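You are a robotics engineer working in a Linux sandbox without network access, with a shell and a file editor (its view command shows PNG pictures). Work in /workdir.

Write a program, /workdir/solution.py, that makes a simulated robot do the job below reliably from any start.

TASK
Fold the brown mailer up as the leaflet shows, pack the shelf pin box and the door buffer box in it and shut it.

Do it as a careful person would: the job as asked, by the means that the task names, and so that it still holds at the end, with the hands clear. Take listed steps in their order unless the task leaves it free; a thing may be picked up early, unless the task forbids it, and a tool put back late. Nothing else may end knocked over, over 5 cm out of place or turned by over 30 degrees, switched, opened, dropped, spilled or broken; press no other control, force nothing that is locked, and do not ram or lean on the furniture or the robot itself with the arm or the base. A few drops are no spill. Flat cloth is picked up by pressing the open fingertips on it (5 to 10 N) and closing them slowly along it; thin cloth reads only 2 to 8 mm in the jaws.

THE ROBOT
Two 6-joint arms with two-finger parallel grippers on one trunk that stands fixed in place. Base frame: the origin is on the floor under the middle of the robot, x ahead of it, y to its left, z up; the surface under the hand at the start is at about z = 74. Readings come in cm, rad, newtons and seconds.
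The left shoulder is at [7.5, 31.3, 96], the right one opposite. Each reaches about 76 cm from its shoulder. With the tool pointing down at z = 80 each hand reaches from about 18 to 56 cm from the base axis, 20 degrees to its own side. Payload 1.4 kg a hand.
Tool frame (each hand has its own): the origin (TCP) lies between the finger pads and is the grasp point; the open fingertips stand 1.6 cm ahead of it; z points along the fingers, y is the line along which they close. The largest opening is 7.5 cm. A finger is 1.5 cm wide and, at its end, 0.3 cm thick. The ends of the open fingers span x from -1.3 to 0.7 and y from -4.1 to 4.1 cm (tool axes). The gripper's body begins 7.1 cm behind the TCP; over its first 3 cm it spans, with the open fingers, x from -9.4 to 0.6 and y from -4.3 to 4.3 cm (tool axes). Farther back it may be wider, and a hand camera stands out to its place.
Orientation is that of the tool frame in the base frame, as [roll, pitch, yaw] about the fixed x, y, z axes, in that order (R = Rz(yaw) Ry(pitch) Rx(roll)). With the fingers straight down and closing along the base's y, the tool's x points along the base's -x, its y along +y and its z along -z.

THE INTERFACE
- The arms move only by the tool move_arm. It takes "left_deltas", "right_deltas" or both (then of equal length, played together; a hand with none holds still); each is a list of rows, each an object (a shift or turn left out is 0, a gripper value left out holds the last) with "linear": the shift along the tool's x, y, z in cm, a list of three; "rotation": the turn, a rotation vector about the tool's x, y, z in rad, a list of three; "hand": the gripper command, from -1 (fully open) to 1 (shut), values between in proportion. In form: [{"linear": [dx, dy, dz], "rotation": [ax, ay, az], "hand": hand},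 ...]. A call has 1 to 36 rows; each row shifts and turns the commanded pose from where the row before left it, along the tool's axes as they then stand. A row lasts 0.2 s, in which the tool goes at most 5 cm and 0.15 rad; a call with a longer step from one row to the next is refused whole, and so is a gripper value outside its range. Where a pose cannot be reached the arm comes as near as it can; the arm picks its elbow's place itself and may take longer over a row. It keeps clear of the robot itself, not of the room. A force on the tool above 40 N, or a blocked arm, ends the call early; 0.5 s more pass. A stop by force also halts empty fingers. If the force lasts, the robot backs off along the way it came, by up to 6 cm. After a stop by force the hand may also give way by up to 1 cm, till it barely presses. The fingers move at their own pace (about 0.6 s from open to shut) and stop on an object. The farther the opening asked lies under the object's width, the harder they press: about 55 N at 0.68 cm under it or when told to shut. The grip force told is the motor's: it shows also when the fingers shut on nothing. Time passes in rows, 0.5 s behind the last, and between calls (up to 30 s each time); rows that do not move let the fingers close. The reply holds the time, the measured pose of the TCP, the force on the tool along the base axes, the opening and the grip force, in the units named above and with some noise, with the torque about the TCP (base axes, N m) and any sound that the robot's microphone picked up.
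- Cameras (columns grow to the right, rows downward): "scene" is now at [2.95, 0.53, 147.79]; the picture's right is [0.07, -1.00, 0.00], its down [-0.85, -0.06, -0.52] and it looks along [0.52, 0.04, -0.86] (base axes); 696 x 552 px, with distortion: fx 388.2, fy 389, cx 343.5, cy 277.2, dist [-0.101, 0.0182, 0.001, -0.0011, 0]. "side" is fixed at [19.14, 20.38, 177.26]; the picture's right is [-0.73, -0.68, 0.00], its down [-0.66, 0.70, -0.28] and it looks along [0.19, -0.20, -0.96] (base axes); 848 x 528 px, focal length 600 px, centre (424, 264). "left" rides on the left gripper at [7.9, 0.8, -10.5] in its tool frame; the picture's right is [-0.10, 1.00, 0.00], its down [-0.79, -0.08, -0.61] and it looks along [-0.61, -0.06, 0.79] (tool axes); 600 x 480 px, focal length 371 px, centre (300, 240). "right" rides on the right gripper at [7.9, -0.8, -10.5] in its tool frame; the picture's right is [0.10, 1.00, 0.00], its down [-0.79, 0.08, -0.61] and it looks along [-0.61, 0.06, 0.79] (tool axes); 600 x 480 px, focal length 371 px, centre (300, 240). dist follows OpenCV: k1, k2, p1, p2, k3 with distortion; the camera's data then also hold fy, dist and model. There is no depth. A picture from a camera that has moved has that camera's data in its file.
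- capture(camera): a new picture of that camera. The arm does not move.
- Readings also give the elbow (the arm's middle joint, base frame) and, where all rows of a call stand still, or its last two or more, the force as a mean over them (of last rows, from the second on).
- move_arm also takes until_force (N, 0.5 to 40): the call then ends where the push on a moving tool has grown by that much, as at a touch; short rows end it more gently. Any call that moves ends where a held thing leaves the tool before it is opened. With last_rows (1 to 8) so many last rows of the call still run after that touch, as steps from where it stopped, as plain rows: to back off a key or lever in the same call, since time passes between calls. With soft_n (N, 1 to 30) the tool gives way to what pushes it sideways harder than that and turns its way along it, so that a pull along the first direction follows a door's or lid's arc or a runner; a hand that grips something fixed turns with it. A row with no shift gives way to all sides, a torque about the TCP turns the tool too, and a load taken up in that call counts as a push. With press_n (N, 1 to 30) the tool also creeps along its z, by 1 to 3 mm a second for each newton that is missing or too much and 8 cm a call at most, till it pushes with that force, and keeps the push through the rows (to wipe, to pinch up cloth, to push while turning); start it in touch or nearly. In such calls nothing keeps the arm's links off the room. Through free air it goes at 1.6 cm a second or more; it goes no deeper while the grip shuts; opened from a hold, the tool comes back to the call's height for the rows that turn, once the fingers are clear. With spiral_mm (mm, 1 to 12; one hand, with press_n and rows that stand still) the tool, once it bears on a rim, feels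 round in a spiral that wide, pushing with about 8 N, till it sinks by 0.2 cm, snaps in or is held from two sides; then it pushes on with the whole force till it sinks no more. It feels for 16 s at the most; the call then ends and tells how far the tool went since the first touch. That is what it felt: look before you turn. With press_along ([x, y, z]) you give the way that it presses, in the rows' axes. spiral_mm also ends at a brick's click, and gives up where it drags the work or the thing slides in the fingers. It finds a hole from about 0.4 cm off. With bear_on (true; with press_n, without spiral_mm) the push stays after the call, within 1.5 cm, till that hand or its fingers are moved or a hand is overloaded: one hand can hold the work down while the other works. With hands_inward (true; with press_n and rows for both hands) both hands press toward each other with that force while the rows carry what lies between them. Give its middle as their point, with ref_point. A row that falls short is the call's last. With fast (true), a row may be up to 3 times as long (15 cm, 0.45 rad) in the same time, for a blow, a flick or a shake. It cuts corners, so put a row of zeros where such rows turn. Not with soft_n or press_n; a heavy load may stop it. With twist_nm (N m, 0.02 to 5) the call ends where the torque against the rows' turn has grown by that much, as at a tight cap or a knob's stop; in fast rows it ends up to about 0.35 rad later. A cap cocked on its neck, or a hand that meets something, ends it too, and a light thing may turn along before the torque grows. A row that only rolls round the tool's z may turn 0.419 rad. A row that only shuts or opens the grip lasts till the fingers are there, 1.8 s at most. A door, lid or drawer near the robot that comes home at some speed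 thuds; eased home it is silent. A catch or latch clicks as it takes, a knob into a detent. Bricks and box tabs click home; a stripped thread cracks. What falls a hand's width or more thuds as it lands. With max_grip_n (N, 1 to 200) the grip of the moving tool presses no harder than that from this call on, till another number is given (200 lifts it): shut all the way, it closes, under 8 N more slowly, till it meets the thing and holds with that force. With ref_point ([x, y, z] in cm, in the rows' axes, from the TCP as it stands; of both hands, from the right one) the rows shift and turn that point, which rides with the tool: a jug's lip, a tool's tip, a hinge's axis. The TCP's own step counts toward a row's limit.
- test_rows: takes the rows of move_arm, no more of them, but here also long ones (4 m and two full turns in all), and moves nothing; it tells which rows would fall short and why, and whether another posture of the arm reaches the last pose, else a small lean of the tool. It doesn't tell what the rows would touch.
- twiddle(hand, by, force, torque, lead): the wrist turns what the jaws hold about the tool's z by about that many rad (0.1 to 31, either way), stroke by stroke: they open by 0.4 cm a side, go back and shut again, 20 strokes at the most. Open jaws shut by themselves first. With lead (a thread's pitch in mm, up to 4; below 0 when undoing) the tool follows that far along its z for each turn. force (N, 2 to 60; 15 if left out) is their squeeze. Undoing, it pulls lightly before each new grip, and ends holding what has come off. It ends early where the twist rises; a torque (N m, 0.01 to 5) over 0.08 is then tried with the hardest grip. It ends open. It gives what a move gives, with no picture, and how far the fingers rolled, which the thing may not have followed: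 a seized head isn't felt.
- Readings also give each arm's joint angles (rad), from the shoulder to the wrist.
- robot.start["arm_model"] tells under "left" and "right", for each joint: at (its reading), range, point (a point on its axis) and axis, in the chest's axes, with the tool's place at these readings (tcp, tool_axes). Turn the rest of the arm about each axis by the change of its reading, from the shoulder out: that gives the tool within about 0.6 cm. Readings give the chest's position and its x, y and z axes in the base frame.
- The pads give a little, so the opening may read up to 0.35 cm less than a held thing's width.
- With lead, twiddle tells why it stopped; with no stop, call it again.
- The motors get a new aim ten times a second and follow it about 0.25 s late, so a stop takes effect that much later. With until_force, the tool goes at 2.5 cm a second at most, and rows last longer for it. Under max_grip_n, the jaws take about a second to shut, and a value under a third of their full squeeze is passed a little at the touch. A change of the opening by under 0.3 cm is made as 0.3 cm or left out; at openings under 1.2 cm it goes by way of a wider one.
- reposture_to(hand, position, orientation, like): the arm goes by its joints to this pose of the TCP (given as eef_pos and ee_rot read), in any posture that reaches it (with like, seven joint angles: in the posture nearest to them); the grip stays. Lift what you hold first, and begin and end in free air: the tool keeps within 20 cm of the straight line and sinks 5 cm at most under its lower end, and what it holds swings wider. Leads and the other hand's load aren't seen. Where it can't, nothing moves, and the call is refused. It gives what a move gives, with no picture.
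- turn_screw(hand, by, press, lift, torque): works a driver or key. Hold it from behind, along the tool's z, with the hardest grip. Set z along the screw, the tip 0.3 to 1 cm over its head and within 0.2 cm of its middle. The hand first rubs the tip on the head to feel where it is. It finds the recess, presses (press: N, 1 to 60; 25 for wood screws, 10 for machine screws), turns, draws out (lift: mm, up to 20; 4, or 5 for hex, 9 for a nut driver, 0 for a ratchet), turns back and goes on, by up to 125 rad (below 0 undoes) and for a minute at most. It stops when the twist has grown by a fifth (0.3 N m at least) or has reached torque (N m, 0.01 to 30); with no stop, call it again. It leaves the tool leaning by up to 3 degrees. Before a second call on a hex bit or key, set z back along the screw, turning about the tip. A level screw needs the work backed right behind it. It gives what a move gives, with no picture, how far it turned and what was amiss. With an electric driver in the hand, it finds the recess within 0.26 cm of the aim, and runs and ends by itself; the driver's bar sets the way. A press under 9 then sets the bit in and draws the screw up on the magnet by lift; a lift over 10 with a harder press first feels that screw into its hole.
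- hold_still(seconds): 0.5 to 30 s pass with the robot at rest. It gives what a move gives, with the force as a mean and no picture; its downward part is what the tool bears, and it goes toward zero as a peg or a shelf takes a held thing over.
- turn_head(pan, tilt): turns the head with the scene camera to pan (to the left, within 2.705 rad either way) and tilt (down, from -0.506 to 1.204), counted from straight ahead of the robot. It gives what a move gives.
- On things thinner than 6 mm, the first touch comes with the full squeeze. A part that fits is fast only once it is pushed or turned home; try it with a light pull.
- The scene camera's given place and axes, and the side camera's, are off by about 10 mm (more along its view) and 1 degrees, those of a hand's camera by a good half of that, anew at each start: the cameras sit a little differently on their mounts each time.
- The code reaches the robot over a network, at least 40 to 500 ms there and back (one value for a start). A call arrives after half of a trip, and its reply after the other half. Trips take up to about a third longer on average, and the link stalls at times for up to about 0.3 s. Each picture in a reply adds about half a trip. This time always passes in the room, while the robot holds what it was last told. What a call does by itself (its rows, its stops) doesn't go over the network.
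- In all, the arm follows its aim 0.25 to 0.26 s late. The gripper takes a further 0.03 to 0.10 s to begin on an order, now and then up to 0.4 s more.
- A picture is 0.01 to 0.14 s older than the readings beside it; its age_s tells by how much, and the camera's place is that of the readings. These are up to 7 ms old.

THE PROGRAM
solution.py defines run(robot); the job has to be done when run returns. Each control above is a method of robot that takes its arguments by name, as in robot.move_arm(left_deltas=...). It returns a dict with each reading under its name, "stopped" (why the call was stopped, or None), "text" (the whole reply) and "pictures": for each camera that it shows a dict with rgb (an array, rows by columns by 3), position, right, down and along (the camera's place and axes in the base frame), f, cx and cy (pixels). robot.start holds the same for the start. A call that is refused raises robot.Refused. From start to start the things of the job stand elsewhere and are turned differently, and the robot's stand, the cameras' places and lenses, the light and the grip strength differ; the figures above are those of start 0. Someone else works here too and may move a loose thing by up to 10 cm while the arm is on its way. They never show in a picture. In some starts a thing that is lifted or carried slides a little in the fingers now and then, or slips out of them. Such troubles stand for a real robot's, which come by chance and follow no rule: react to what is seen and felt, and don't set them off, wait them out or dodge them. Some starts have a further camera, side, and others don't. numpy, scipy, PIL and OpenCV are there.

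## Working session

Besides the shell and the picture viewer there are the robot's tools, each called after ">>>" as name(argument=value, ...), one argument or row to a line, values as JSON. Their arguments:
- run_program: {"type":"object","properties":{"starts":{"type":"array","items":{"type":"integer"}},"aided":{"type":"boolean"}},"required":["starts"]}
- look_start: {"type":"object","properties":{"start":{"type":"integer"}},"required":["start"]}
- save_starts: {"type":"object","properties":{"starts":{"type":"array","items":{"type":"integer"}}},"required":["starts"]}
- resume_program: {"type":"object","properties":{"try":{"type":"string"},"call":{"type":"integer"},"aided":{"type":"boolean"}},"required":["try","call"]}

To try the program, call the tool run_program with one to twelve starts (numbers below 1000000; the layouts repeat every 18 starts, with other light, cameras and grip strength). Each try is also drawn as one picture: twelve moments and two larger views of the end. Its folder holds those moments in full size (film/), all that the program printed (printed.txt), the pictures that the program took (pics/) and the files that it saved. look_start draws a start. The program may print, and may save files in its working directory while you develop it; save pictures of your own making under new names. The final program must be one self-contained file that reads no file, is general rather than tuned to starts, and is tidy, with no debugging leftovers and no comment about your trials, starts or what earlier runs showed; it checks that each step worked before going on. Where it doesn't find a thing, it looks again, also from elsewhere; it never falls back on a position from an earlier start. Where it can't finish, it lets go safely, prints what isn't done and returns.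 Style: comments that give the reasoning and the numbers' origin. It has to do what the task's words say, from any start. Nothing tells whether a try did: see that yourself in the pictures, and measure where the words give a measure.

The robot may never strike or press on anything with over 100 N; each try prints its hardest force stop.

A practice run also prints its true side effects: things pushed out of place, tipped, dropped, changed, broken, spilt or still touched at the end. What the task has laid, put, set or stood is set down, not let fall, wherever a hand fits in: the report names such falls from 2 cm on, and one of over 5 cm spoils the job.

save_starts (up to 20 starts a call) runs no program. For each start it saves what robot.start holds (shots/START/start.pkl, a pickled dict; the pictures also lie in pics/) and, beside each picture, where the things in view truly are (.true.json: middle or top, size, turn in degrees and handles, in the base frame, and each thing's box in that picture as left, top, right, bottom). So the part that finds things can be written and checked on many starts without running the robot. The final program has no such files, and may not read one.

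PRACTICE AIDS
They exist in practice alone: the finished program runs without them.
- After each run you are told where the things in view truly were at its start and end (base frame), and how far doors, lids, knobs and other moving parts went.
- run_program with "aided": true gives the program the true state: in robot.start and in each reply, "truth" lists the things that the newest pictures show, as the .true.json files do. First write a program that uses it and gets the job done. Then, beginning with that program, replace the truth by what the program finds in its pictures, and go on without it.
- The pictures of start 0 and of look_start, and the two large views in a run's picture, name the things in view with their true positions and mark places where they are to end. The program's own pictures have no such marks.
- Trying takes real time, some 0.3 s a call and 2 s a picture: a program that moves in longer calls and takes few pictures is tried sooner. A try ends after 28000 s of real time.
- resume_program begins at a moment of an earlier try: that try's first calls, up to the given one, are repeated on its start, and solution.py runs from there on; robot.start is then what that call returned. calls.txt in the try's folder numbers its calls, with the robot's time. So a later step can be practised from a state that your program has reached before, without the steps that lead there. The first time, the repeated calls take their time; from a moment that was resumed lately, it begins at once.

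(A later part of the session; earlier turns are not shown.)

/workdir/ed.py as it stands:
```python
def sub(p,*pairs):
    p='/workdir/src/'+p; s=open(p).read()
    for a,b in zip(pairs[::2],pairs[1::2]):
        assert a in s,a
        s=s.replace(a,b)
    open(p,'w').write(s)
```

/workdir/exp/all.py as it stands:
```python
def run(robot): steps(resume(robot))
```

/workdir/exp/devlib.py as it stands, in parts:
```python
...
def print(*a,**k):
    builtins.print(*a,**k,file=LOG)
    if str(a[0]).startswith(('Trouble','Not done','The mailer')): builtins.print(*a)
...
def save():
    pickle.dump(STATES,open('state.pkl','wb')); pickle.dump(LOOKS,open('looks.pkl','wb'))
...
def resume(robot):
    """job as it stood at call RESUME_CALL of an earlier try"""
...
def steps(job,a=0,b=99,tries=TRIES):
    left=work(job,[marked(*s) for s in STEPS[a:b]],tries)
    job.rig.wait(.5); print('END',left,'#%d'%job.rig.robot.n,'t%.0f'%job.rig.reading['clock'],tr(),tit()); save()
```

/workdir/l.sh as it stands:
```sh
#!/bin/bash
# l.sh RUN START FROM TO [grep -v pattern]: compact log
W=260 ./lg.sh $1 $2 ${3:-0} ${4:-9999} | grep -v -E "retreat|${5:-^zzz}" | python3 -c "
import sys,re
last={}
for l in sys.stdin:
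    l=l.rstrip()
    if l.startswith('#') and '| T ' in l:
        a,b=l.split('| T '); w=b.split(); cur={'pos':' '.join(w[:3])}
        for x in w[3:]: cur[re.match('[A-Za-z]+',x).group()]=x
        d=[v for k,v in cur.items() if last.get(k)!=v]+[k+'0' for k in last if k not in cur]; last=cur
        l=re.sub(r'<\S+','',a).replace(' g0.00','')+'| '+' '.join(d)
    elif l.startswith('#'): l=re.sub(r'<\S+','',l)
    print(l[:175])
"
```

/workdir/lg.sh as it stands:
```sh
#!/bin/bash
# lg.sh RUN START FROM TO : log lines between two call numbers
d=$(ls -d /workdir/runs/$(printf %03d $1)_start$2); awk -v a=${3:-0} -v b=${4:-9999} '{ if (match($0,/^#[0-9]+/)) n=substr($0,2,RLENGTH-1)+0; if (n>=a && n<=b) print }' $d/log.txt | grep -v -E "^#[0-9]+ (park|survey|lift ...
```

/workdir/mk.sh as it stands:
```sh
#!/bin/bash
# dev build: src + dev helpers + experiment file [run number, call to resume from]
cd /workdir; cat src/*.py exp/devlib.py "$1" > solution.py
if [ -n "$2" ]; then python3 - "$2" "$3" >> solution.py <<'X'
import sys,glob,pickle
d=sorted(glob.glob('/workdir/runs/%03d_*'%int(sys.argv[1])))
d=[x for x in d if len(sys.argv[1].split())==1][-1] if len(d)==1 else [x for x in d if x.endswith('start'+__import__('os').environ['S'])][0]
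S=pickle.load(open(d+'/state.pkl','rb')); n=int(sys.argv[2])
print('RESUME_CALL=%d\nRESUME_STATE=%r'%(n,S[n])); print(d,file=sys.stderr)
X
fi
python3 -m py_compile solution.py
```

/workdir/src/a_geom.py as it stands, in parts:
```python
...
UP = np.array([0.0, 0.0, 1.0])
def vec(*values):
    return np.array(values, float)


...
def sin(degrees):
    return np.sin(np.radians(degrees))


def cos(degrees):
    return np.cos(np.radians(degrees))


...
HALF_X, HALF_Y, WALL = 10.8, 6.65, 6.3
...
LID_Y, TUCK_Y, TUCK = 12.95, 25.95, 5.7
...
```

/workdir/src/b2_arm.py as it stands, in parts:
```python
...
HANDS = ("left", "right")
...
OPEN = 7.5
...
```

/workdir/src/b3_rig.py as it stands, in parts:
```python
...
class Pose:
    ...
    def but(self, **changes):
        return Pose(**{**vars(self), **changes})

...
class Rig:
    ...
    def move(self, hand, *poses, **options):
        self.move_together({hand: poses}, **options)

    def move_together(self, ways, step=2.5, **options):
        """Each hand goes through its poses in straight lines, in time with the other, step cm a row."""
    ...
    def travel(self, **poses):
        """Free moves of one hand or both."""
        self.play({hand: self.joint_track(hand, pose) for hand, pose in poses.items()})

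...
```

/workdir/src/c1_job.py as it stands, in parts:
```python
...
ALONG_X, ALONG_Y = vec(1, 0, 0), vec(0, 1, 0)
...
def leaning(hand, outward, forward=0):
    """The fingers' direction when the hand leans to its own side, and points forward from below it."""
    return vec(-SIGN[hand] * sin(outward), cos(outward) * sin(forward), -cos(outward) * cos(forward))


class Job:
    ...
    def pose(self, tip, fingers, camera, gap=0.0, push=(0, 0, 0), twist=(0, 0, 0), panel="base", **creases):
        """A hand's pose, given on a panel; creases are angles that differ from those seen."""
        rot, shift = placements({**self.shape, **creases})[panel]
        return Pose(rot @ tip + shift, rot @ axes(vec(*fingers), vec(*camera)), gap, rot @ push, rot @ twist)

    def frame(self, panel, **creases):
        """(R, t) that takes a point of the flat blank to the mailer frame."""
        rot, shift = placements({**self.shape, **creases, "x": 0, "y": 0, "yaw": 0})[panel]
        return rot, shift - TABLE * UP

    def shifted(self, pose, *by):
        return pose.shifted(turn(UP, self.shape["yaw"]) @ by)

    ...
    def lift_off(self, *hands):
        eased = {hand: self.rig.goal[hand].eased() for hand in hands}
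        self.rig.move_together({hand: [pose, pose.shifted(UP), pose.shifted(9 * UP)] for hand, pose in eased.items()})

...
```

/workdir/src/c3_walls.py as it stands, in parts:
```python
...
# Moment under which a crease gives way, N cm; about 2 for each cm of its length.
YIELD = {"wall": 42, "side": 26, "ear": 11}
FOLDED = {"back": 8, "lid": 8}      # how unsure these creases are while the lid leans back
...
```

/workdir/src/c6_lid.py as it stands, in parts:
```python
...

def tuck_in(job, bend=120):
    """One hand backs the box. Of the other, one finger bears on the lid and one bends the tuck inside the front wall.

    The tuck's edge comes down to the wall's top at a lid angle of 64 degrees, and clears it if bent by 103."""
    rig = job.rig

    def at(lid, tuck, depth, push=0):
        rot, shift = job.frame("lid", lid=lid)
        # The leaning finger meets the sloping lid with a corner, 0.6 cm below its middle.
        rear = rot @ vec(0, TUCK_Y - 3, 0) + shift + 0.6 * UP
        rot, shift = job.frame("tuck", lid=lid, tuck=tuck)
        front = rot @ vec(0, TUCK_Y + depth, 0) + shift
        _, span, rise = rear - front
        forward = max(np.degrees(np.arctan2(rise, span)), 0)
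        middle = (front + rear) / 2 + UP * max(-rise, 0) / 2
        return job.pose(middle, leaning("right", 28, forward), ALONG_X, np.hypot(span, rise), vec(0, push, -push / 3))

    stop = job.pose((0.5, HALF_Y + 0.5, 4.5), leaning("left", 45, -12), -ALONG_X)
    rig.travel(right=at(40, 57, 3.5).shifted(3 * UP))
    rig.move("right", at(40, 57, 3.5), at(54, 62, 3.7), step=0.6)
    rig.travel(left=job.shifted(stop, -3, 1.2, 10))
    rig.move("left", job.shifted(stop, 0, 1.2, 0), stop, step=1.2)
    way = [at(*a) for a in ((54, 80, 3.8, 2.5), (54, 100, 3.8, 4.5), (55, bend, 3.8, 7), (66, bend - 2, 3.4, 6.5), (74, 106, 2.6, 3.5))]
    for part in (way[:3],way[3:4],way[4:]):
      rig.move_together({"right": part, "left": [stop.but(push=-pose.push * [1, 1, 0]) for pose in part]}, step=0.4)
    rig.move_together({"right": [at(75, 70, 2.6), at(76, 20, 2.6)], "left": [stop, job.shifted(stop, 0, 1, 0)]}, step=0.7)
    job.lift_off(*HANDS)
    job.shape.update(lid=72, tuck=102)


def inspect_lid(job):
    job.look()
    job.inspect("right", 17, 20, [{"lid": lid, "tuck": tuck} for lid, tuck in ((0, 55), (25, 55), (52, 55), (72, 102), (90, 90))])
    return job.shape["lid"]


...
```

>>> resume_program(
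  try="060_start1",
  call=301,
  aided=true,
)

```text
start 1: the program ran to its end; ended at 951 s after 32 calls; force stops 0; side effects: spare buffers broken; picture: runs/061_start1/film.png
truly, at the start (base frame, cm): brown mailer middle [28.6, 3.6, 74.1], turned -65.0 degrees; shelf pin box middle [39.4, 36.8, 74.9], turned -160.0 degrees; brown mailer inside top [28.9, 3.8, 74.3], turned -65.0 degrees; door buffer box middle [43.1, -24.3, 74.9], turned 171.0 degrees; brown mailer left back ear middle [31.5, 19.9, 74.1], turned to 0.0 degrees (shut 90.0, open 0.0); brown mailer left lid wing middle [41.1, 22.9, 74.1], turned to 0.0 degrees (shut 90.0, open 0.0); brown mailer back wall middle [37.4, 7.8, 74.1], turned to -0.0 degrees (shut 90.0, open 0.0); brown mailer left outer wall middle [22.6, 16.3, 74.1], turned to 0.0 degrees (shut 90.0, open 0.0); brown mailer lid middle [46.1, 11.9, 74.1], turned to -0.0 degrees (shut 90.0, open 0.0); brown mailer left wall top middle [21.1, 19.4, 74.1], turned to 0.0 degrees (shut 90.0, open 0.0); brown mailer left inner wall middle [19.6, 22.5, 74.1], turned to 0.0 degrees (shut 90.0, open 0.0); brown mailer tuck flap middle [54.5, 15.9, 74.1], turned to -0.0 degrees (shut 90.0, open 0.0); brown mailer left front ear middle [14.0, 11.7, 74.1], turned to -0.0 degrees (shut 90.0, open 0.0); brown mailer right lid wing middle [51.4, 1.1, 74.1], turned to 0.0 degrees (shut 90.0, open 0.0); brown mailer front wall middle [19.7, -0.6, 74.1], turned to 0.0 degrees (shut 90.0, open 0.0); brown mailer right back ear middle [43.1, -4.4, 74.1], turned to 0.0 degrees (shut 90.0, open 0.0)
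truly, at the end (base frame, cm): brown mailer middle [41.3, 2.4, 74.1], turned -85.0 degrees; shelf pin box middle [40.6, 6.6, 75.2], turned 95.0 degrees; brown mailer inside top [41.7, 2.4, 74.3], turned -85.0 degrees; door buffer box middle [41.4, -2.5, 75.2], turned -85.0 degrees; brown mailer left lid wing middle [40.2, 11.7, 82.5], turned to 99.3 degrees (shut 90.0, open 0.0); brown mailer left wall top middle [40.3, 12.9, 80.4], turned to 93.5 degrees (shut 90.0, open 0.0); brown mailer left front ear middle [36.7, 12.5, 77.1], turned to 89.6 degrees (shut 90.0, open 0.0); brown mailer left outer wall middle [40.3, 13.2, 77.3], turned to 89.6 degrees (shut 90.0, open 0.0)
truly, parts that move: brown mailer left back ear turns from 90 (shut) to 0 (open) degrees: 0 at the start, -8 to 144.1 on the way, 89.6 at the end; brown mailer left lid wing turns from 90 (shut) to 0 (open) degrees: 0 at the start, 0 to 172 on the way, 99.3 at the end; brown mailer back wall turns from 90 (shut) to 0 (open) degrees: -0 at the start, -0 to 138.7 on the way, 91.2 at the end; brown mailer left outer wall turns from 90 (shut) to 0 (open) degrees: 0 at the start, 0 to 90.4 on the way, 89.6 at the end; brown mailer lid turns from 90 (shut) to 0 (open) degrees: -0 at the start, -74.3 to 84 on the way, 53 at the end; brown mailer left wall top turns from 90 (shut) to 0 (open) degrees: 0 at the start, -0.1 to 98.1 on the way, 93.5 at the end; brown mailer left inner wall turns from 90 (shut) to 0 (open) degrees: 0 at the start, 0 to 109.1 on the way, 85.8 at the end; brown mailer tuck flap turns from 90 (shut) to 0 (open) degrees: -0 at the start, -1.4 to 97 on the way, 53.6 at the end
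Trouble while trying to shut the lid: the tuck didn't get inside the front wall
```

```bash
cd /workdir; ./l.sh 61 1 301 400 "park|lift_off" | cut -c1-170
```

```text
#302 wait 0.5 | 41.0 2.7 -91 f89 b91 l2 t54 E90,90,90,90 L90,94,86 R90,90,90 W100,100
STEP shut the lid #302 t846 T 41.0 2.7 -91 f89 b91 l2 t54 E90,90,90,90 L90,94,86 R90,90,90 W100,100 s[40.7, 6.7, 75.2]90 d[40.7, -1.8, 75.2]-90
  LOOK 41.3 2.1 -92 f90 b90 l4 t56 E90,90,90,90 L90,80,100 R90,80,100 W92,92 | T 41.0 2.7 -91 f89 b91 l2 t54 E90,90,90,90 L90,94,86 R90,90,90 W100,100
#305 lower_lid r 0.0,6.0,24.7 e0.0,0.3,-0.0 F2,-2,-2 g3.44 | 
#306 lower_lid r -0.2,6.0,20.9 e-0.2,0.4,0.2 F-3,4,6 g3.44 | l4 t72
#308 lower_lid r -0.4,-5.8,7.9 e-0.4,0.5,0.4 F0,1,4 g3.44 | l84 t54 W99,100
#309 wait 20 | 
#310 lower_lid r -0.1,-3.0,17.9 e-0.1,0.2,-0.3 F1,-0,-3 g3.44 | l53
  LOOK 41.2 2.1 -92 f90 b90 l52 t56 E90,90,90,90 L90,80,100 R90,80,100 W92,92 | T 41.0 2.7 -91 f89 b91 l53 t54 E90,90,90,90 L90,94,86 R90,90,90 W99,100
#313 inspect l -43.1,-20.8,24.9 e0.1,-0.1,-0.1 F-1,-1,-1 g7.52 | 
#314 inspect r 17.2,-0.0,20.1 e0.2,-0.0,0.1 F3,-5,-1 g7.48 | 
  INSPECT lid 53.7(53.0) tuck 54.4(53.6)
#316 tuck_in r 0.2,-2.1,19.1 e0.2,0.4,-0.0 F-2,3,2 g5.68 | 
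#317 tuck_in r 0.1,-4.1,12.7 e0.1,0.2,-0.1 F-2,3,0 g5.96 | l58
#318 tuck_in l -2.7,7.5,14.6 e-0.2,-0.8,0.1 F-1,-9,-0 | 
#319 tuck_in l 0.4,7.3,4.4 e-0.1,0.2,-0.1 F1,7,-1 | 41.0 2.6 -91
#321 tuck_in r 0.3,-3.4,10.2 e0.3,-0.9,-1.3 F4,-14,8 g3.56 l 0.7,8.8,4.7 e0.2,1.6,0.2 F-1,10,5 | 42.6 2.6 -87 f91 l66 t97
#322 tuck_in r -0.2,-3.5,9.8 e-0.2,-0.2,-0.0 F2,-14,10 g3.32 l 0.7,9.0,4.8 e0.2,1.8,0.3 F-2,8,3 | 42.7 2.6 -87 l67
#323 tuck_in r 0.3,-4.2,8.5 e0.3,0.3,-0.2 F0,-3,-2 g3.96 l 0.6,7.8,4.6 e0.1,0.6,0.1 F-2,2,3 | 41.9 2.3 -84 l74 t89
#324 tuck_in r -0.2,-5.2,9.7 e-0.2,0.6,0.2 F4,-4,1 g5.48 l 0.6,7.8,4.5 e0.1,-0.4,-0.0 F-1,-7,1 | 41.4 2.4 -85 l73 t54
  LOOK 41.5 1.9 -86 f90 b90 l72 t102 E90,90,90,90 L90,80,100 R90,80,100 W92,92 | T 41.3 2.4 -85 f91 b91 l53 t54 E90,90,90,90 L90,94,86 R90,90,90 W99,100
#328 inspect l -45.3,-16.1,25.3 e0.2,-0.1,0.3 F-2,2,1 g7.48 | 41.3 2.4 -85 l53
#329 inspect r 17.1,0.2,20.2 e0.1,0.2,0.2 F0,-2,-0 g7.48 | 
  INSPECT lid 53.6(53.0) tuck 53.9(53.6)
Trouble while trying to shut the lid: the tuck didn't get inside the front wall
#333 wait 0.5 | 
END ['shut the lid'] #333 t951 T 41.3 2.4 -85 f91 b91 l53 t54 E90,90,90,90 L90,94,86 R90,90,90 W99,100 s[40.6, 6.6, 75.2]95 d[41.4, -2.5, 75.2]-85
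```

```bash
cd /workdir && cat > exp/k.py <<'E'
def run(robot):
    job=resume(robot); rig=job.rig
    def at(lid, tuck, depth, push=0):
        rot, shift = job.frame("lid", lid=lid)
        rear = rot @ vec(0, TUCK_Y - 3, 0) + shift + 0.6 * UP
        rot, shift = job.frame("tuck", lid=lid, tuck=tuck)
        front = rot @ vec(0, TUCK_Y + depth, 0) + shift
        _, span, rise = rear - front
        forward = max(np.degrees(np.arctan2(rise, span)), 0)
        middle = (front + rear) / 2 + UP * max(-rise, 0) / 2
        return job.pose(middle, leaning("right", 28, forward), ALONG_X, np.hypot(span, rise), vec(0, push, -push / 3))
    stop=rig.goal['left']
    for a in ((54,70,3.8,1.2),(54,80,3.8,2.5),(54,90,3.8,3.5),(54,100,3.8,4.5),(54,110,3.8,5.7),(54,120,3.8,7)):
        p=at(*a)
        rig.move_together({"right":[p],"left":[stop.but(push=-p.push*[1,1,0])]},step=0.4)
        rig.robot.capture(camera='right'); rig.robot.capture(camera='left')
    save()
E
./mk.sh exp/k.py 61 319
```

```text
/workdir/runs/061_start1
```

>>> resume_program(
  try="061_start1",
  call=319,
  aided=true,
)

```text
start 1: the program ran to its end; ended at 926 s after 18 calls; force stops 0; side effects: spare buffers broken; spares flap is still touched; spares back is still touched; picture: runs/062_start1/film.png
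truly, at the start (base frame, cm): brown mailer middle [28.6, 3.6, 74.1], turned -65.0 degrees; shelf pin box middle [39.4, 36.8, 74.9], turned -160.0 degrees; brown mailer inside top [28.9, 3.8, 74.3], turned -65.0 degrees; door buffer box middle [43.1, -24.3, 74.9], turned 171.0 degrees; brown mailer left back ear middle [31.5, 19.9, 74.1], turned to 0.0 degrees (shut 90.0, open 0.0); brown mailer left lid wing middle [41.1, 22.9, 74.1], turned to 0.0 degrees (shut 90.0, open 0.0); brown mailer back wall middle [37.4, 7.8, 74.1], turned to -0.0 degrees (shut 90.0, open 0.0); brown mailer left outer wall middle [22.6, 16.3, 74.1], turned to 0.0 degrees (shut 90.0, open 0.0); brown mailer lid middle [46.1, 11.9, 74.1], turned to -0.0 degrees (shut 90.0, open 0.0); brown mailer left wall top middle [21.1, 19.4, 74.1], turned to 0.0 degrees (shut 90.0, open 0.0); brown mailer left inner wall middle [19.6, 22.5, 74.1], turned to 0.0 degrees (shut 90.0, open 0.0); brown mailer tuck flap middle [54.5, 15.9, 74.1], turned to -0.0 degrees (shut 90.0, open 0.0); brown mailer left front ear middle [14.0, 11.7, 74.1], turned to -0.0 degrees (shut 90.0, open 0.0); brown mailer right lid wing middle [51.4, 1.1, 74.1], turned to 0.0 degrees (shut 90.0, open 0.0); brown mailer front wall middle [19.7, -0.6, 74.1], turned to 0.0 degrees (shut 90.0, open 0.0); brown mailer right back ear middle [43.1, -4.4, 74.1], turned to 0.0 degrees (shut 90.0, open 0.0)
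truly, at the end (base frame, cm): brown mailer middle [41.7, 2.4, 74.1], turned -87.0 degrees; shelf pin box middle [41.1, 6.5, 75.2], turned 93.0 degrees; brown mailer inside top [42.1, 2.4, 74.3], turned -87.0 degrees; door buffer box middle [41.6, -2.2, 75.2], turned -86.0 degrees; brown mailer back wall middle [48.2, 2.8, 77.3], turned to 91.0 degrees (shut 90.0, open 0.0); brown mailer tuck flap middle [35.4, 2.0, 82.4], turned to 96.0 degrees (shut 90.0, open 0.0); brown mailer lid middle [42.1, 2.4, 82.8], turned to 67.8 degrees (shut 90.0, open 0.0); brown mailer front wall middle [35.1, 2.0, 77.3], turned to 91.2 degrees (shut 90.0, open 0.0); brown mailer right lid wing middle [41.7, -6.9, 80.7], turned to 99.6 degrees (shut 90.0, open 0.0); brown mailer left lid wing middle [40.6, 11.7, 80.7], turned to 99.4 degrees (shut 90.0, open 0.0); brown mailer left inner wall middle [41.0, 12.5, 77.3], turned to 85.8 degrees (shut 90.0, open 0.0); brown mailer right wall top middle [42.3, -8.1, 80.5], turned to 89.6 degrees (shut 90.0, open 0.0); brown mailer left wall top middle [41.0, 12.9, 80.4], turned to 93.5 degrees (shut 90.0, open 0.0); brown mailer left outer wall middle [41.0, 13.3, 77.3], turned to 89.6 degrees (shut 90.0, open 0.0); brown mailer right outer wall middle [42.3, -8.4, 77.3], turned to 89.6 degrees (shut 90.0, open 0.0); leaflet middle [76.1, 1.2, 87.3], turned -87.0 degrees
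truly, parts that move: brown mailer left back ear turns from 90 (shut) to 0 (open) degrees: 0 at the start, 0 to 89.6 on the way, 89.6 at the end; brown mailer left lid wing turns from 90 (shut) to 0 (open) degrees: 0 at the start, 0 to 99.5 on the way, 99.4 at the end; brown mailer back wall turns from 90 (shut) to 0 (open) degrees: -0 at the start, -0 to 91.2 on the way, 91 at the end; brown mailer left outer wall turns from 90 (shut) to 0 (open) degrees: 0 at the start, 0 to 89.6 on the way, 89.6 at the end; brown mailer lid turns from 90 (shut) to 0 (open) degrees: -0 at the start, -0 to 84 on the way, 67.8 at the end; brown mailer left wall top turns from 90 (shut) to 0 (open) degrees: 0 at the start, 0 to 93.6 on the way, 93.5 at the end; brown mailer left inner wall turns from 90 (shut) to 0 (open) degrees: 0 at the start, 0 to 85.8 on the way, 85.8 at the end; brown mailer tuck flap turns from 90 (shut) to 0 (open) degrees: -0 at the start, -0 to 96 on the way, 96 at the end
```

```bash
cd /workdir; ./l.sh 62 1 301 400 "park|lift_off" | cut -c1-170; ls runs/062_start1/pics; cat mont.py
```

```text
#320  r 0.1,-4.2,12.4 e0.1,-0.0,-0.2 F-3,3,0 g6.00 l 0.6,7.0,4.5 e0.1,-0.1,-0.0 F-1,-2,0 | 40.9 2.6 -90 f89 b91 l60 t55 E90,90,90,90 L90,94,86 R90,90,90 W99,100
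#323  r 0.3,-4.1,12.1 e0.3,-0.1,-0.3 F-2,1,1 g5.68 l 0.6,7.2,4.6 e0.1,0.0,0.1 F1,6,2 | l63 t60
#326  r 0.3,-4.1,11.5 e0.3,-0.3,-0.6 F-3,0,1 g5.44 l 0.6,7.1,4.7 e0.1,-0.0,0.2 F-1,-2,2 | 41.0 2.6 -90 l65 t70
#329  r 0.3,-4.0,11.4 e0.3,-0.4,-0.5 F-2,-3,2 g4.88 l 0.6,7.1,4.6 e0.1,-0.1,0.1 F-0,6,2 | t85
#332  r 0.6,-3.7,10.9 e0.6,-0.5,-0.8 F0,-4,2 g4.60 l 0.7,7.3,4.8 e0.2,0.2,0.3 F-1,6,2 | 41.2 2.4 -88 f90 l66 t95
#335  r 0.8,-3.7,10.5 e0.8,-0.8,-1.2 F3,-8,5 g4.08 l 0.6,7.8,4.8 e0.1,0.7,0.3 F-3,2,1 | 41.7 2.4 -87 f91 l68 t96
375_right.json
375_right.png
376_left.json
376_left.png
378_right.json
378_right.png
379_left.json
379_left.png
381_right.json
381_right.png
382_left.json
382_left.png
384_right.json
384_right.png
385_left.json
385_left.png
387_right.json
387_right.png
388_left.json
388_left.png
390_right.json
390_right.png
391_left.json
391_left.png
import cv2,sys,numpy as np
def mont(files,out,cols=3,w=None):
    ims=[cv2.imread(f) if isinstance(f,str) else f for f in files]
    if w: ims=[cv2.resize(i,(w,int(i.shape[0]*w/i.shape[1])),interpolation=cv2.INTER_AREA) for i in ims]
    H=max(i.shape[0] for i in ims);W=max(i.shape[1] for i in ims)
    rows=(len(ims)+cols-1)//cols
    M=np.zeros((rows*H,cols*W,3),np.uint8)
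    for k,i in enumerate(ims):
        M[k//cols*H:k//cols*H+i.shape[0],k%cols*W:k%cols*W+i.shape[1]]=i
    cv2.imwrite(out,M)
if __name__=='__main__':
    mont(sys.argv[4:],sys.argv[1],int(sys.argv[2]),int(sys.argv[3]))
```

```bash
cd /workdir && python3 - <<'E'
s=open('src/c6_lid.py').read()
a=s.index('def tuck_in'); b=s.index('def inspect_lid')
s=s[:a]+'''def tuck_in(job, bend=117):
    """One hand backs the box, and one fingertip of the other steers the tuck inside the front wall.

    The tip has to push toward the lid's hinge, and holds by friction only once the lid is down to 65
    degrees. From there it lets the lid rise again while it bends the tuck, whose edge would else meet the wall."""
    rig, depth, forward = job.rig, 3.3, 18

    def at(lid, tuck, loaded=True):
        rot, shift = job.frame("tuck", lid=lid, tuck=tuck)
        tip = rot @ vec(0, TUCK_Y + depth, 0) + shift
        # A crease that has been bent before is elastic, with 0.5 N cm a degree, and rubs with 5 N cm.
        moments = vec(0.5 * (lid - 52), min(5 + 0.5 * (tuck - 55), YIELD["tuck"])) * loaded
        levers = np.array([tip - vec(0, HALF_Y, WALL), depth * rot[:, 1]])
        push = np.linalg.solve(levers[:, :0:-1] * [-1, 1], moments)
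        across = vec(0, cos(forward), sin(forward))
        return job.pose(tip + across * OPEN / 2, leaning("right", 28, forward), ALONG_X, OPEN, (0, *push))

    stop = job.pose((1.5, HALF_Y + 0.5, 4.5), leaning("left", 45, -12), -ALONG_X)
    rig.travel(right=at(45, 55, False).shifted(3 * UP))
    rig.move("right", *[at(lid, 55, False) for lid in (45, 55, 65)], step=0.6)
    rig.travel(left=job.shifted(stop, -3, 1.2, 10))
    rig.move("left", job.shifted(stop, 0, 1.2, 0), stop, step=1.2)
    way = [at(*a) for a in ((65, 62), (64, 72), (59, 85), (55, 100), (55, bend), (64, bend - 1), (71, 108))]
    for part in way:
      rig.move_together({"right": [part], "left": [stop.but(push=-pose.push * [1, 1, 0]) for pose in [part]]}, step=0.4)
    free = job.shifted(at(71, 102, False), 0, -1.2, 0.3)
    rig.move_together({"right": [free], "left": [job.shifted(stop, 0, 0.7, 0)]}, step=0.5)
    job.lift_off(*HANDS)
    job.shape.update(lid=71, tuck=102)


'''+s[b:]
open('src/c6_lid.py','w').write(s)
from ed import sub
sub('c3_walls.py','YIELD = {"wall": 42, ','YIELD = {"wall": 42, "tuck": 37, ')
E
./mk.sh exp/all.py && python3 dry.py 4 | grep -E "tuck_in|dry|Troub|Not" | cut -c1-200
cat > exp/k.py <<'E'
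def run(robot):
    job=resume(robot); steps(job,11,99,1)
E
./mk.sh exp/k.py 61 310; python3 - <<'E'
import numpy as np
# check the statics' signs: lever (y,z), moment about +x = y*Fz - z*Fy
l=np.array([[0,-14,3.5],[0,-1,-3.2]]); print(np.linalg.solve(l[:,:0:-1]*[-1,1],[5,25]))
E
```

```text
4 tuck_in:1547<shut_lid:1571 card 0.9 lcam/left rim | hands 5.6 
4 tuck_in:1550<shut_lid:1571 card 0.9 lcam/left rim | hands 5.5 
4 tuck_in:1552<shut_lid:1571 card 0.9 lcam/left rim | hands 4.7 
4 lift_off:796<tuck_in:1553<shut_lid:1571 card 1.0 lcam/left rim | hands 6.1 
4 dry ok, about 736 s
[ 7.14285714 -2.14285714]/workdir/runs/061_start1
```

>>> resume_program(
  try="061_start1",
  call=310,
  aided=true,
)

```text
start 1: the program ran to its end; ended at 1008 s after 44 calls; force stops 0; side effects: spare buffers broken; picture: runs/063_start1/film.png
truly, at the start (base frame, cm): brown mailer middle [28.6, 3.6, 74.1], turned -65.0 degrees; shelf pin box middle [39.4, 36.8, 74.9], turned -160.0 degrees; brown mailer inside top [28.9, 3.8, 74.3], turned -65.0 degrees; door buffer box middle [43.1, -24.3, 74.9], turned 171.0 degrees; brown mailer left back ear middle [31.5, 19.9, 74.1], turned to 0.0 degrees (shut 90.0, open 0.0); brown mailer left lid wing middle [41.1, 22.9, 74.1], turned to 0.0 degrees (shut 90.0, open 0.0); brown mailer back wall middle [37.4, 7.8, 74.1], turned to -0.0 degrees (shut 90.0, open 0.0); brown mailer left outer wall middle [22.6, 16.3, 74.1], turned to 0.0 degrees (shut 90.0, open 0.0); brown mailer lid middle [46.1, 11.9, 74.1], turned to -0.0 degrees (shut 90.0, open 0.0); brown mailer left wall top middle [21.1, 19.4, 74.1], turned to 0.0 degrees (shut 90.0, open 0.0); brown mailer left inner wall middle [19.6, 22.5,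 74.1], turned to 0.0 degrees (shut 90.0, open 0.0); brown mailer tuck flap middle [54.5, 15.9, 74.1], turned to -0.0 degrees (shut 90.0, open 0.0); brown mailer left front ear middle [14.0, 11.7, 74.1], turned to -0.0 degrees (shut 90.0, open 0.0); brown mailer right lid wing middle [51.4, 1.1, 74.1], turned to 0.0 degrees (shut 90.0, open 0.0); brown mailer front wall middle [19.7, -0.6, 74.1], turned to 0.0 degrees (shut 90.0, open 0.0); brown mailer right back ear middle [43.1, -4.4, 74.1], turned to 0.0 degrees (shut 90.0, open 0.0)
truly, at the end (base frame, cm): brown mailer middle [40.7, 2.3, 74.1], turned -88.0 degrees; shelf pin box middle [40.2, 6.4, 75.2], turned 92.0 degrees; brown mailer inside top [41.1, 2.3, 74.3], turned -88.0 degrees; door buffer box middle [40.6, -2.2, 75.2], turned -87.0 degrees; brown mailer left wall top middle [40.3, 12.8, 80.4], turned to 93.6 degrees (shut 90.0, open 0.0); brown mailer left outer wall middle [40.3, 13.2, 77.3], turned to 89.6 degrees (shut 90.0, open 0.0)
truly, parts that move: brown mailer left back ear turns from 90 (shut) to 0 (open) degrees: 0 at the start, 0 to 89.6 on the way, 89.6 at the end; brown mailer left lid wing turns from 90 (shut) to 0 (open) degrees: 0 at the start, 0 to 99.5 on the way, 99.4 at the end; brown mailer back wall turns from 90 (shut) to 0 (open) degrees: -0 at the start, -0 to 91.2 on the way, 91.1 at the end; brown mailer left outer wall turns from 90 (shut) to 0 (open) degrees: 0 at the start, 0 to 89.6 on the way, 89.6 at the end; brown mailer lid turns from 90 (shut) to 0 (open) degrees: -0 at the start, -0 to 91 on the way, 91 at the end; brown mailer left wall top turns from 90 (shut) to 0 (open) degrees: 0 at the start, 0 to 93.6 on the way, 93.6 at the end; brown mailer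 left inner wall turns from 90 (shut) to 0 (open) degrees: 0 at the start, 0 to 85.8 on the way, 85.8 at the end; brown mailer tuck flap turns from 90 (shut) to 0 (open) degrees: -0 at the start, -0 to 115.4 on the way, 88.6 at the end
Trouble while trying to shut the lid: the lid doesn't stay down
```

```bash
cd /workdir; ./l.sh 63 1 314 400 "park|lift_off" | cut -c1-170
```

```text
#314 lower_lid r -0.1,6.2,25.1 e-0.1,0.5,0.4 F-2,3,2 g3.44 | 41.0 2.7 -91 f89 b91 l53 t54 E90,90,90,90 L90,94,86 R90,90,90 W99,100
#315 lower_lid r 0.1,5.9,20.3 e0.1,0.2,-0.4 F-6,5,2 g3.44 | 
#317 lower_lid r -0.1,-5.7,7.9 e-0.1,0.6,0.3 F1,-1,2 g3.44 | l84
#318 wait 20 | 
#319 lower_lid r 0.0,-3.0,18.0 e0.0,0.3,-0.1 F0,-1,-2 g3.44 | l53
  LOOK 41.3 2.1 -92 f90 b90 l52 t56 E90,90,90,90 L90,80,100 R90,80,100 W92,92 | T 41.0 2.7 -91 f89 b91 l53 t54 E90,90,90,90 L90,94,86 R90,90,90 W99,100
#322 inspect l -43.2,-20.7,24.9 e0.0,-0.0,-0.1 F1,-1,-2 g7.52 | 
#323 inspect r 17.3,-0.1,20.1 e0.3,-0.1,0.1 F4,-5,-1 g7.52 | 
  INSPECT lid 53.9(53.3) tuck 54.0(53.6)
#325 tuck_in r 0.0,-2.0,19.3 e0.0,0.3,-0.1 F-2,3,1 g7.52 | 
#326 tuck_in r -0.1,-4.2,11.8 e-0.1,0.3,0.2 F0,-0,2 g7.52 | l66
#327 tuck_in l -1.8,7.9,14.2 e-0.3,-0.5,-0.3 F-1,-10,-1 | 41.1 2.7 -91
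#328 tuck_in l 1.4,7.2,4.2 e-0.1,0.1,-0.3 F-1,5,-0 | 41.0 2.7 -91
#329 tuck_in r 0.2,-4.0,11.4 e0.2,0.3,0.2 F-0,-1,3 g7.52 l 1.5,6.8,4.3 e-0.0,-0.3,-0.2 F-2,-6,1 | 40.7 2.6 -90 l67 t61
#330 tuck_in r 0.3,-3.7,11.1 e0.3,0.2,0.1 F2,-4,1 g7.52 l 1.5,6.7,4.3 e0.0,-0.4,-0.2 F-3,-4,0 | l66 t71
#331 tuck_in r 0.3,-2.9,11.7 e0.3,0.1,-0.0 F-1,-4,2 g7.52 l 1.5,6.7,4.3 e-0.0,-0.4,-0.2 F-1,4,2 | l62 t87
#332 tuck_in r 0.4,-1.9,11.9 e0.4,0.1,-0.3 F2,-9,2 g7.52 l 1.5,6.8,4.4 e0.0,-0.4,-0.1 F-3,1,1 | 40.7 2.5 -89 l59 t107
#333 tuck_in r 0.8,-1.5,11.4 e0.8,-0.5,-0.4 F4,-13,3 g7.52 l 1.6,6.8,4.5 e0.1,-0.4,0.0 F-1,14,1 | 40.7 2.3 -88 l60 t115
#334 tuck_in r 0.8,-1.9,9.7 e0.8,-0.3,-0.3 F0,-8,5 g7.52 l 1.6,6.7,4.5 e0.1,-0.4,-0.0 F-1,14,3 | l68
#335 tuck_in r 0.7,-2.1,8.4 e0.7,0.1,-0.1 F2,-6,2 g7.52 l 1.7,6.7,4.5 e0.2,-0.4,-0.0 F-2,1,1 | l75
#336 tuck_in r 0.1,-3.5,8.7 e0.1,0.3,-0.2 F0,1,-3 g7.52 l 1.6,7.5,4.5 e0.1,-0.3,-0.0 F-1,-7,1 | t100
  LOOK 40.9 1.8 -89 f90 b90 l71 t102 E90,90,90,90 L90,80,100 R90,80,100 W92,92 | T 40.7 2.3 -88 f89 b91 l75 t100 E90,90,90,90 L90,94,86 R90,90,90 W99,100
#340 inspect l -44.8,-18.0,24.6 e-0.2,0.0,-0.4 F-2,3,2 g7.52 | 
#341 inspect r 17.0,0.2,20.4 e0.0,0.2,0.4 F-1,0,1 g7.52 | 
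  INSPECT lid 75.3(75.2) tuck 90.0(100.5)
#343 shut_lid r -0.1,-4.1,15.2 e-0.1,0.4,0.3 F-1,2,-0 | 
#344 shut_lid r -0.1,-4.4,6.7 e-0.1,0.1,-0.2 F-3,3,5 | l91 t89
#346 wait 5 | 
  LOOK 40.9 1.8 -89 f90 b90 l90 t90 E90,90,90,90 L90,80,100 R90,80,100 W92,92 | T 40.7 2.3 -88 f89 b91 l91 t89 E90,90,90,90 L90,94,86 R90,90,90 W99,100
#349 inspect l -44.8,-18.0,24.6 e-0.2,0.0,-0.4 F-2,2,1 g7.52 | 
#350 inspect r 16.7,0.3,20.0 e-0.3,0.3,-0.0 F3,-5,-2 g7.48 | 
  INSPECT lid 85.1(91.0) tuck 76.7(88.6)
Trouble while trying to shut the lid: the lid doesn't stay down
#354 wait 0.5 | 
END ['shut the lid'] #354 t1008 T 40.7 2.3 -88 f89 b91 l91 t89 E90,90,90,90 L90,94,86 R90,90,90 W99,100 s[40.2, 6.4, 75.2]92 d[40.6, -2.2, 75.2]-87
```

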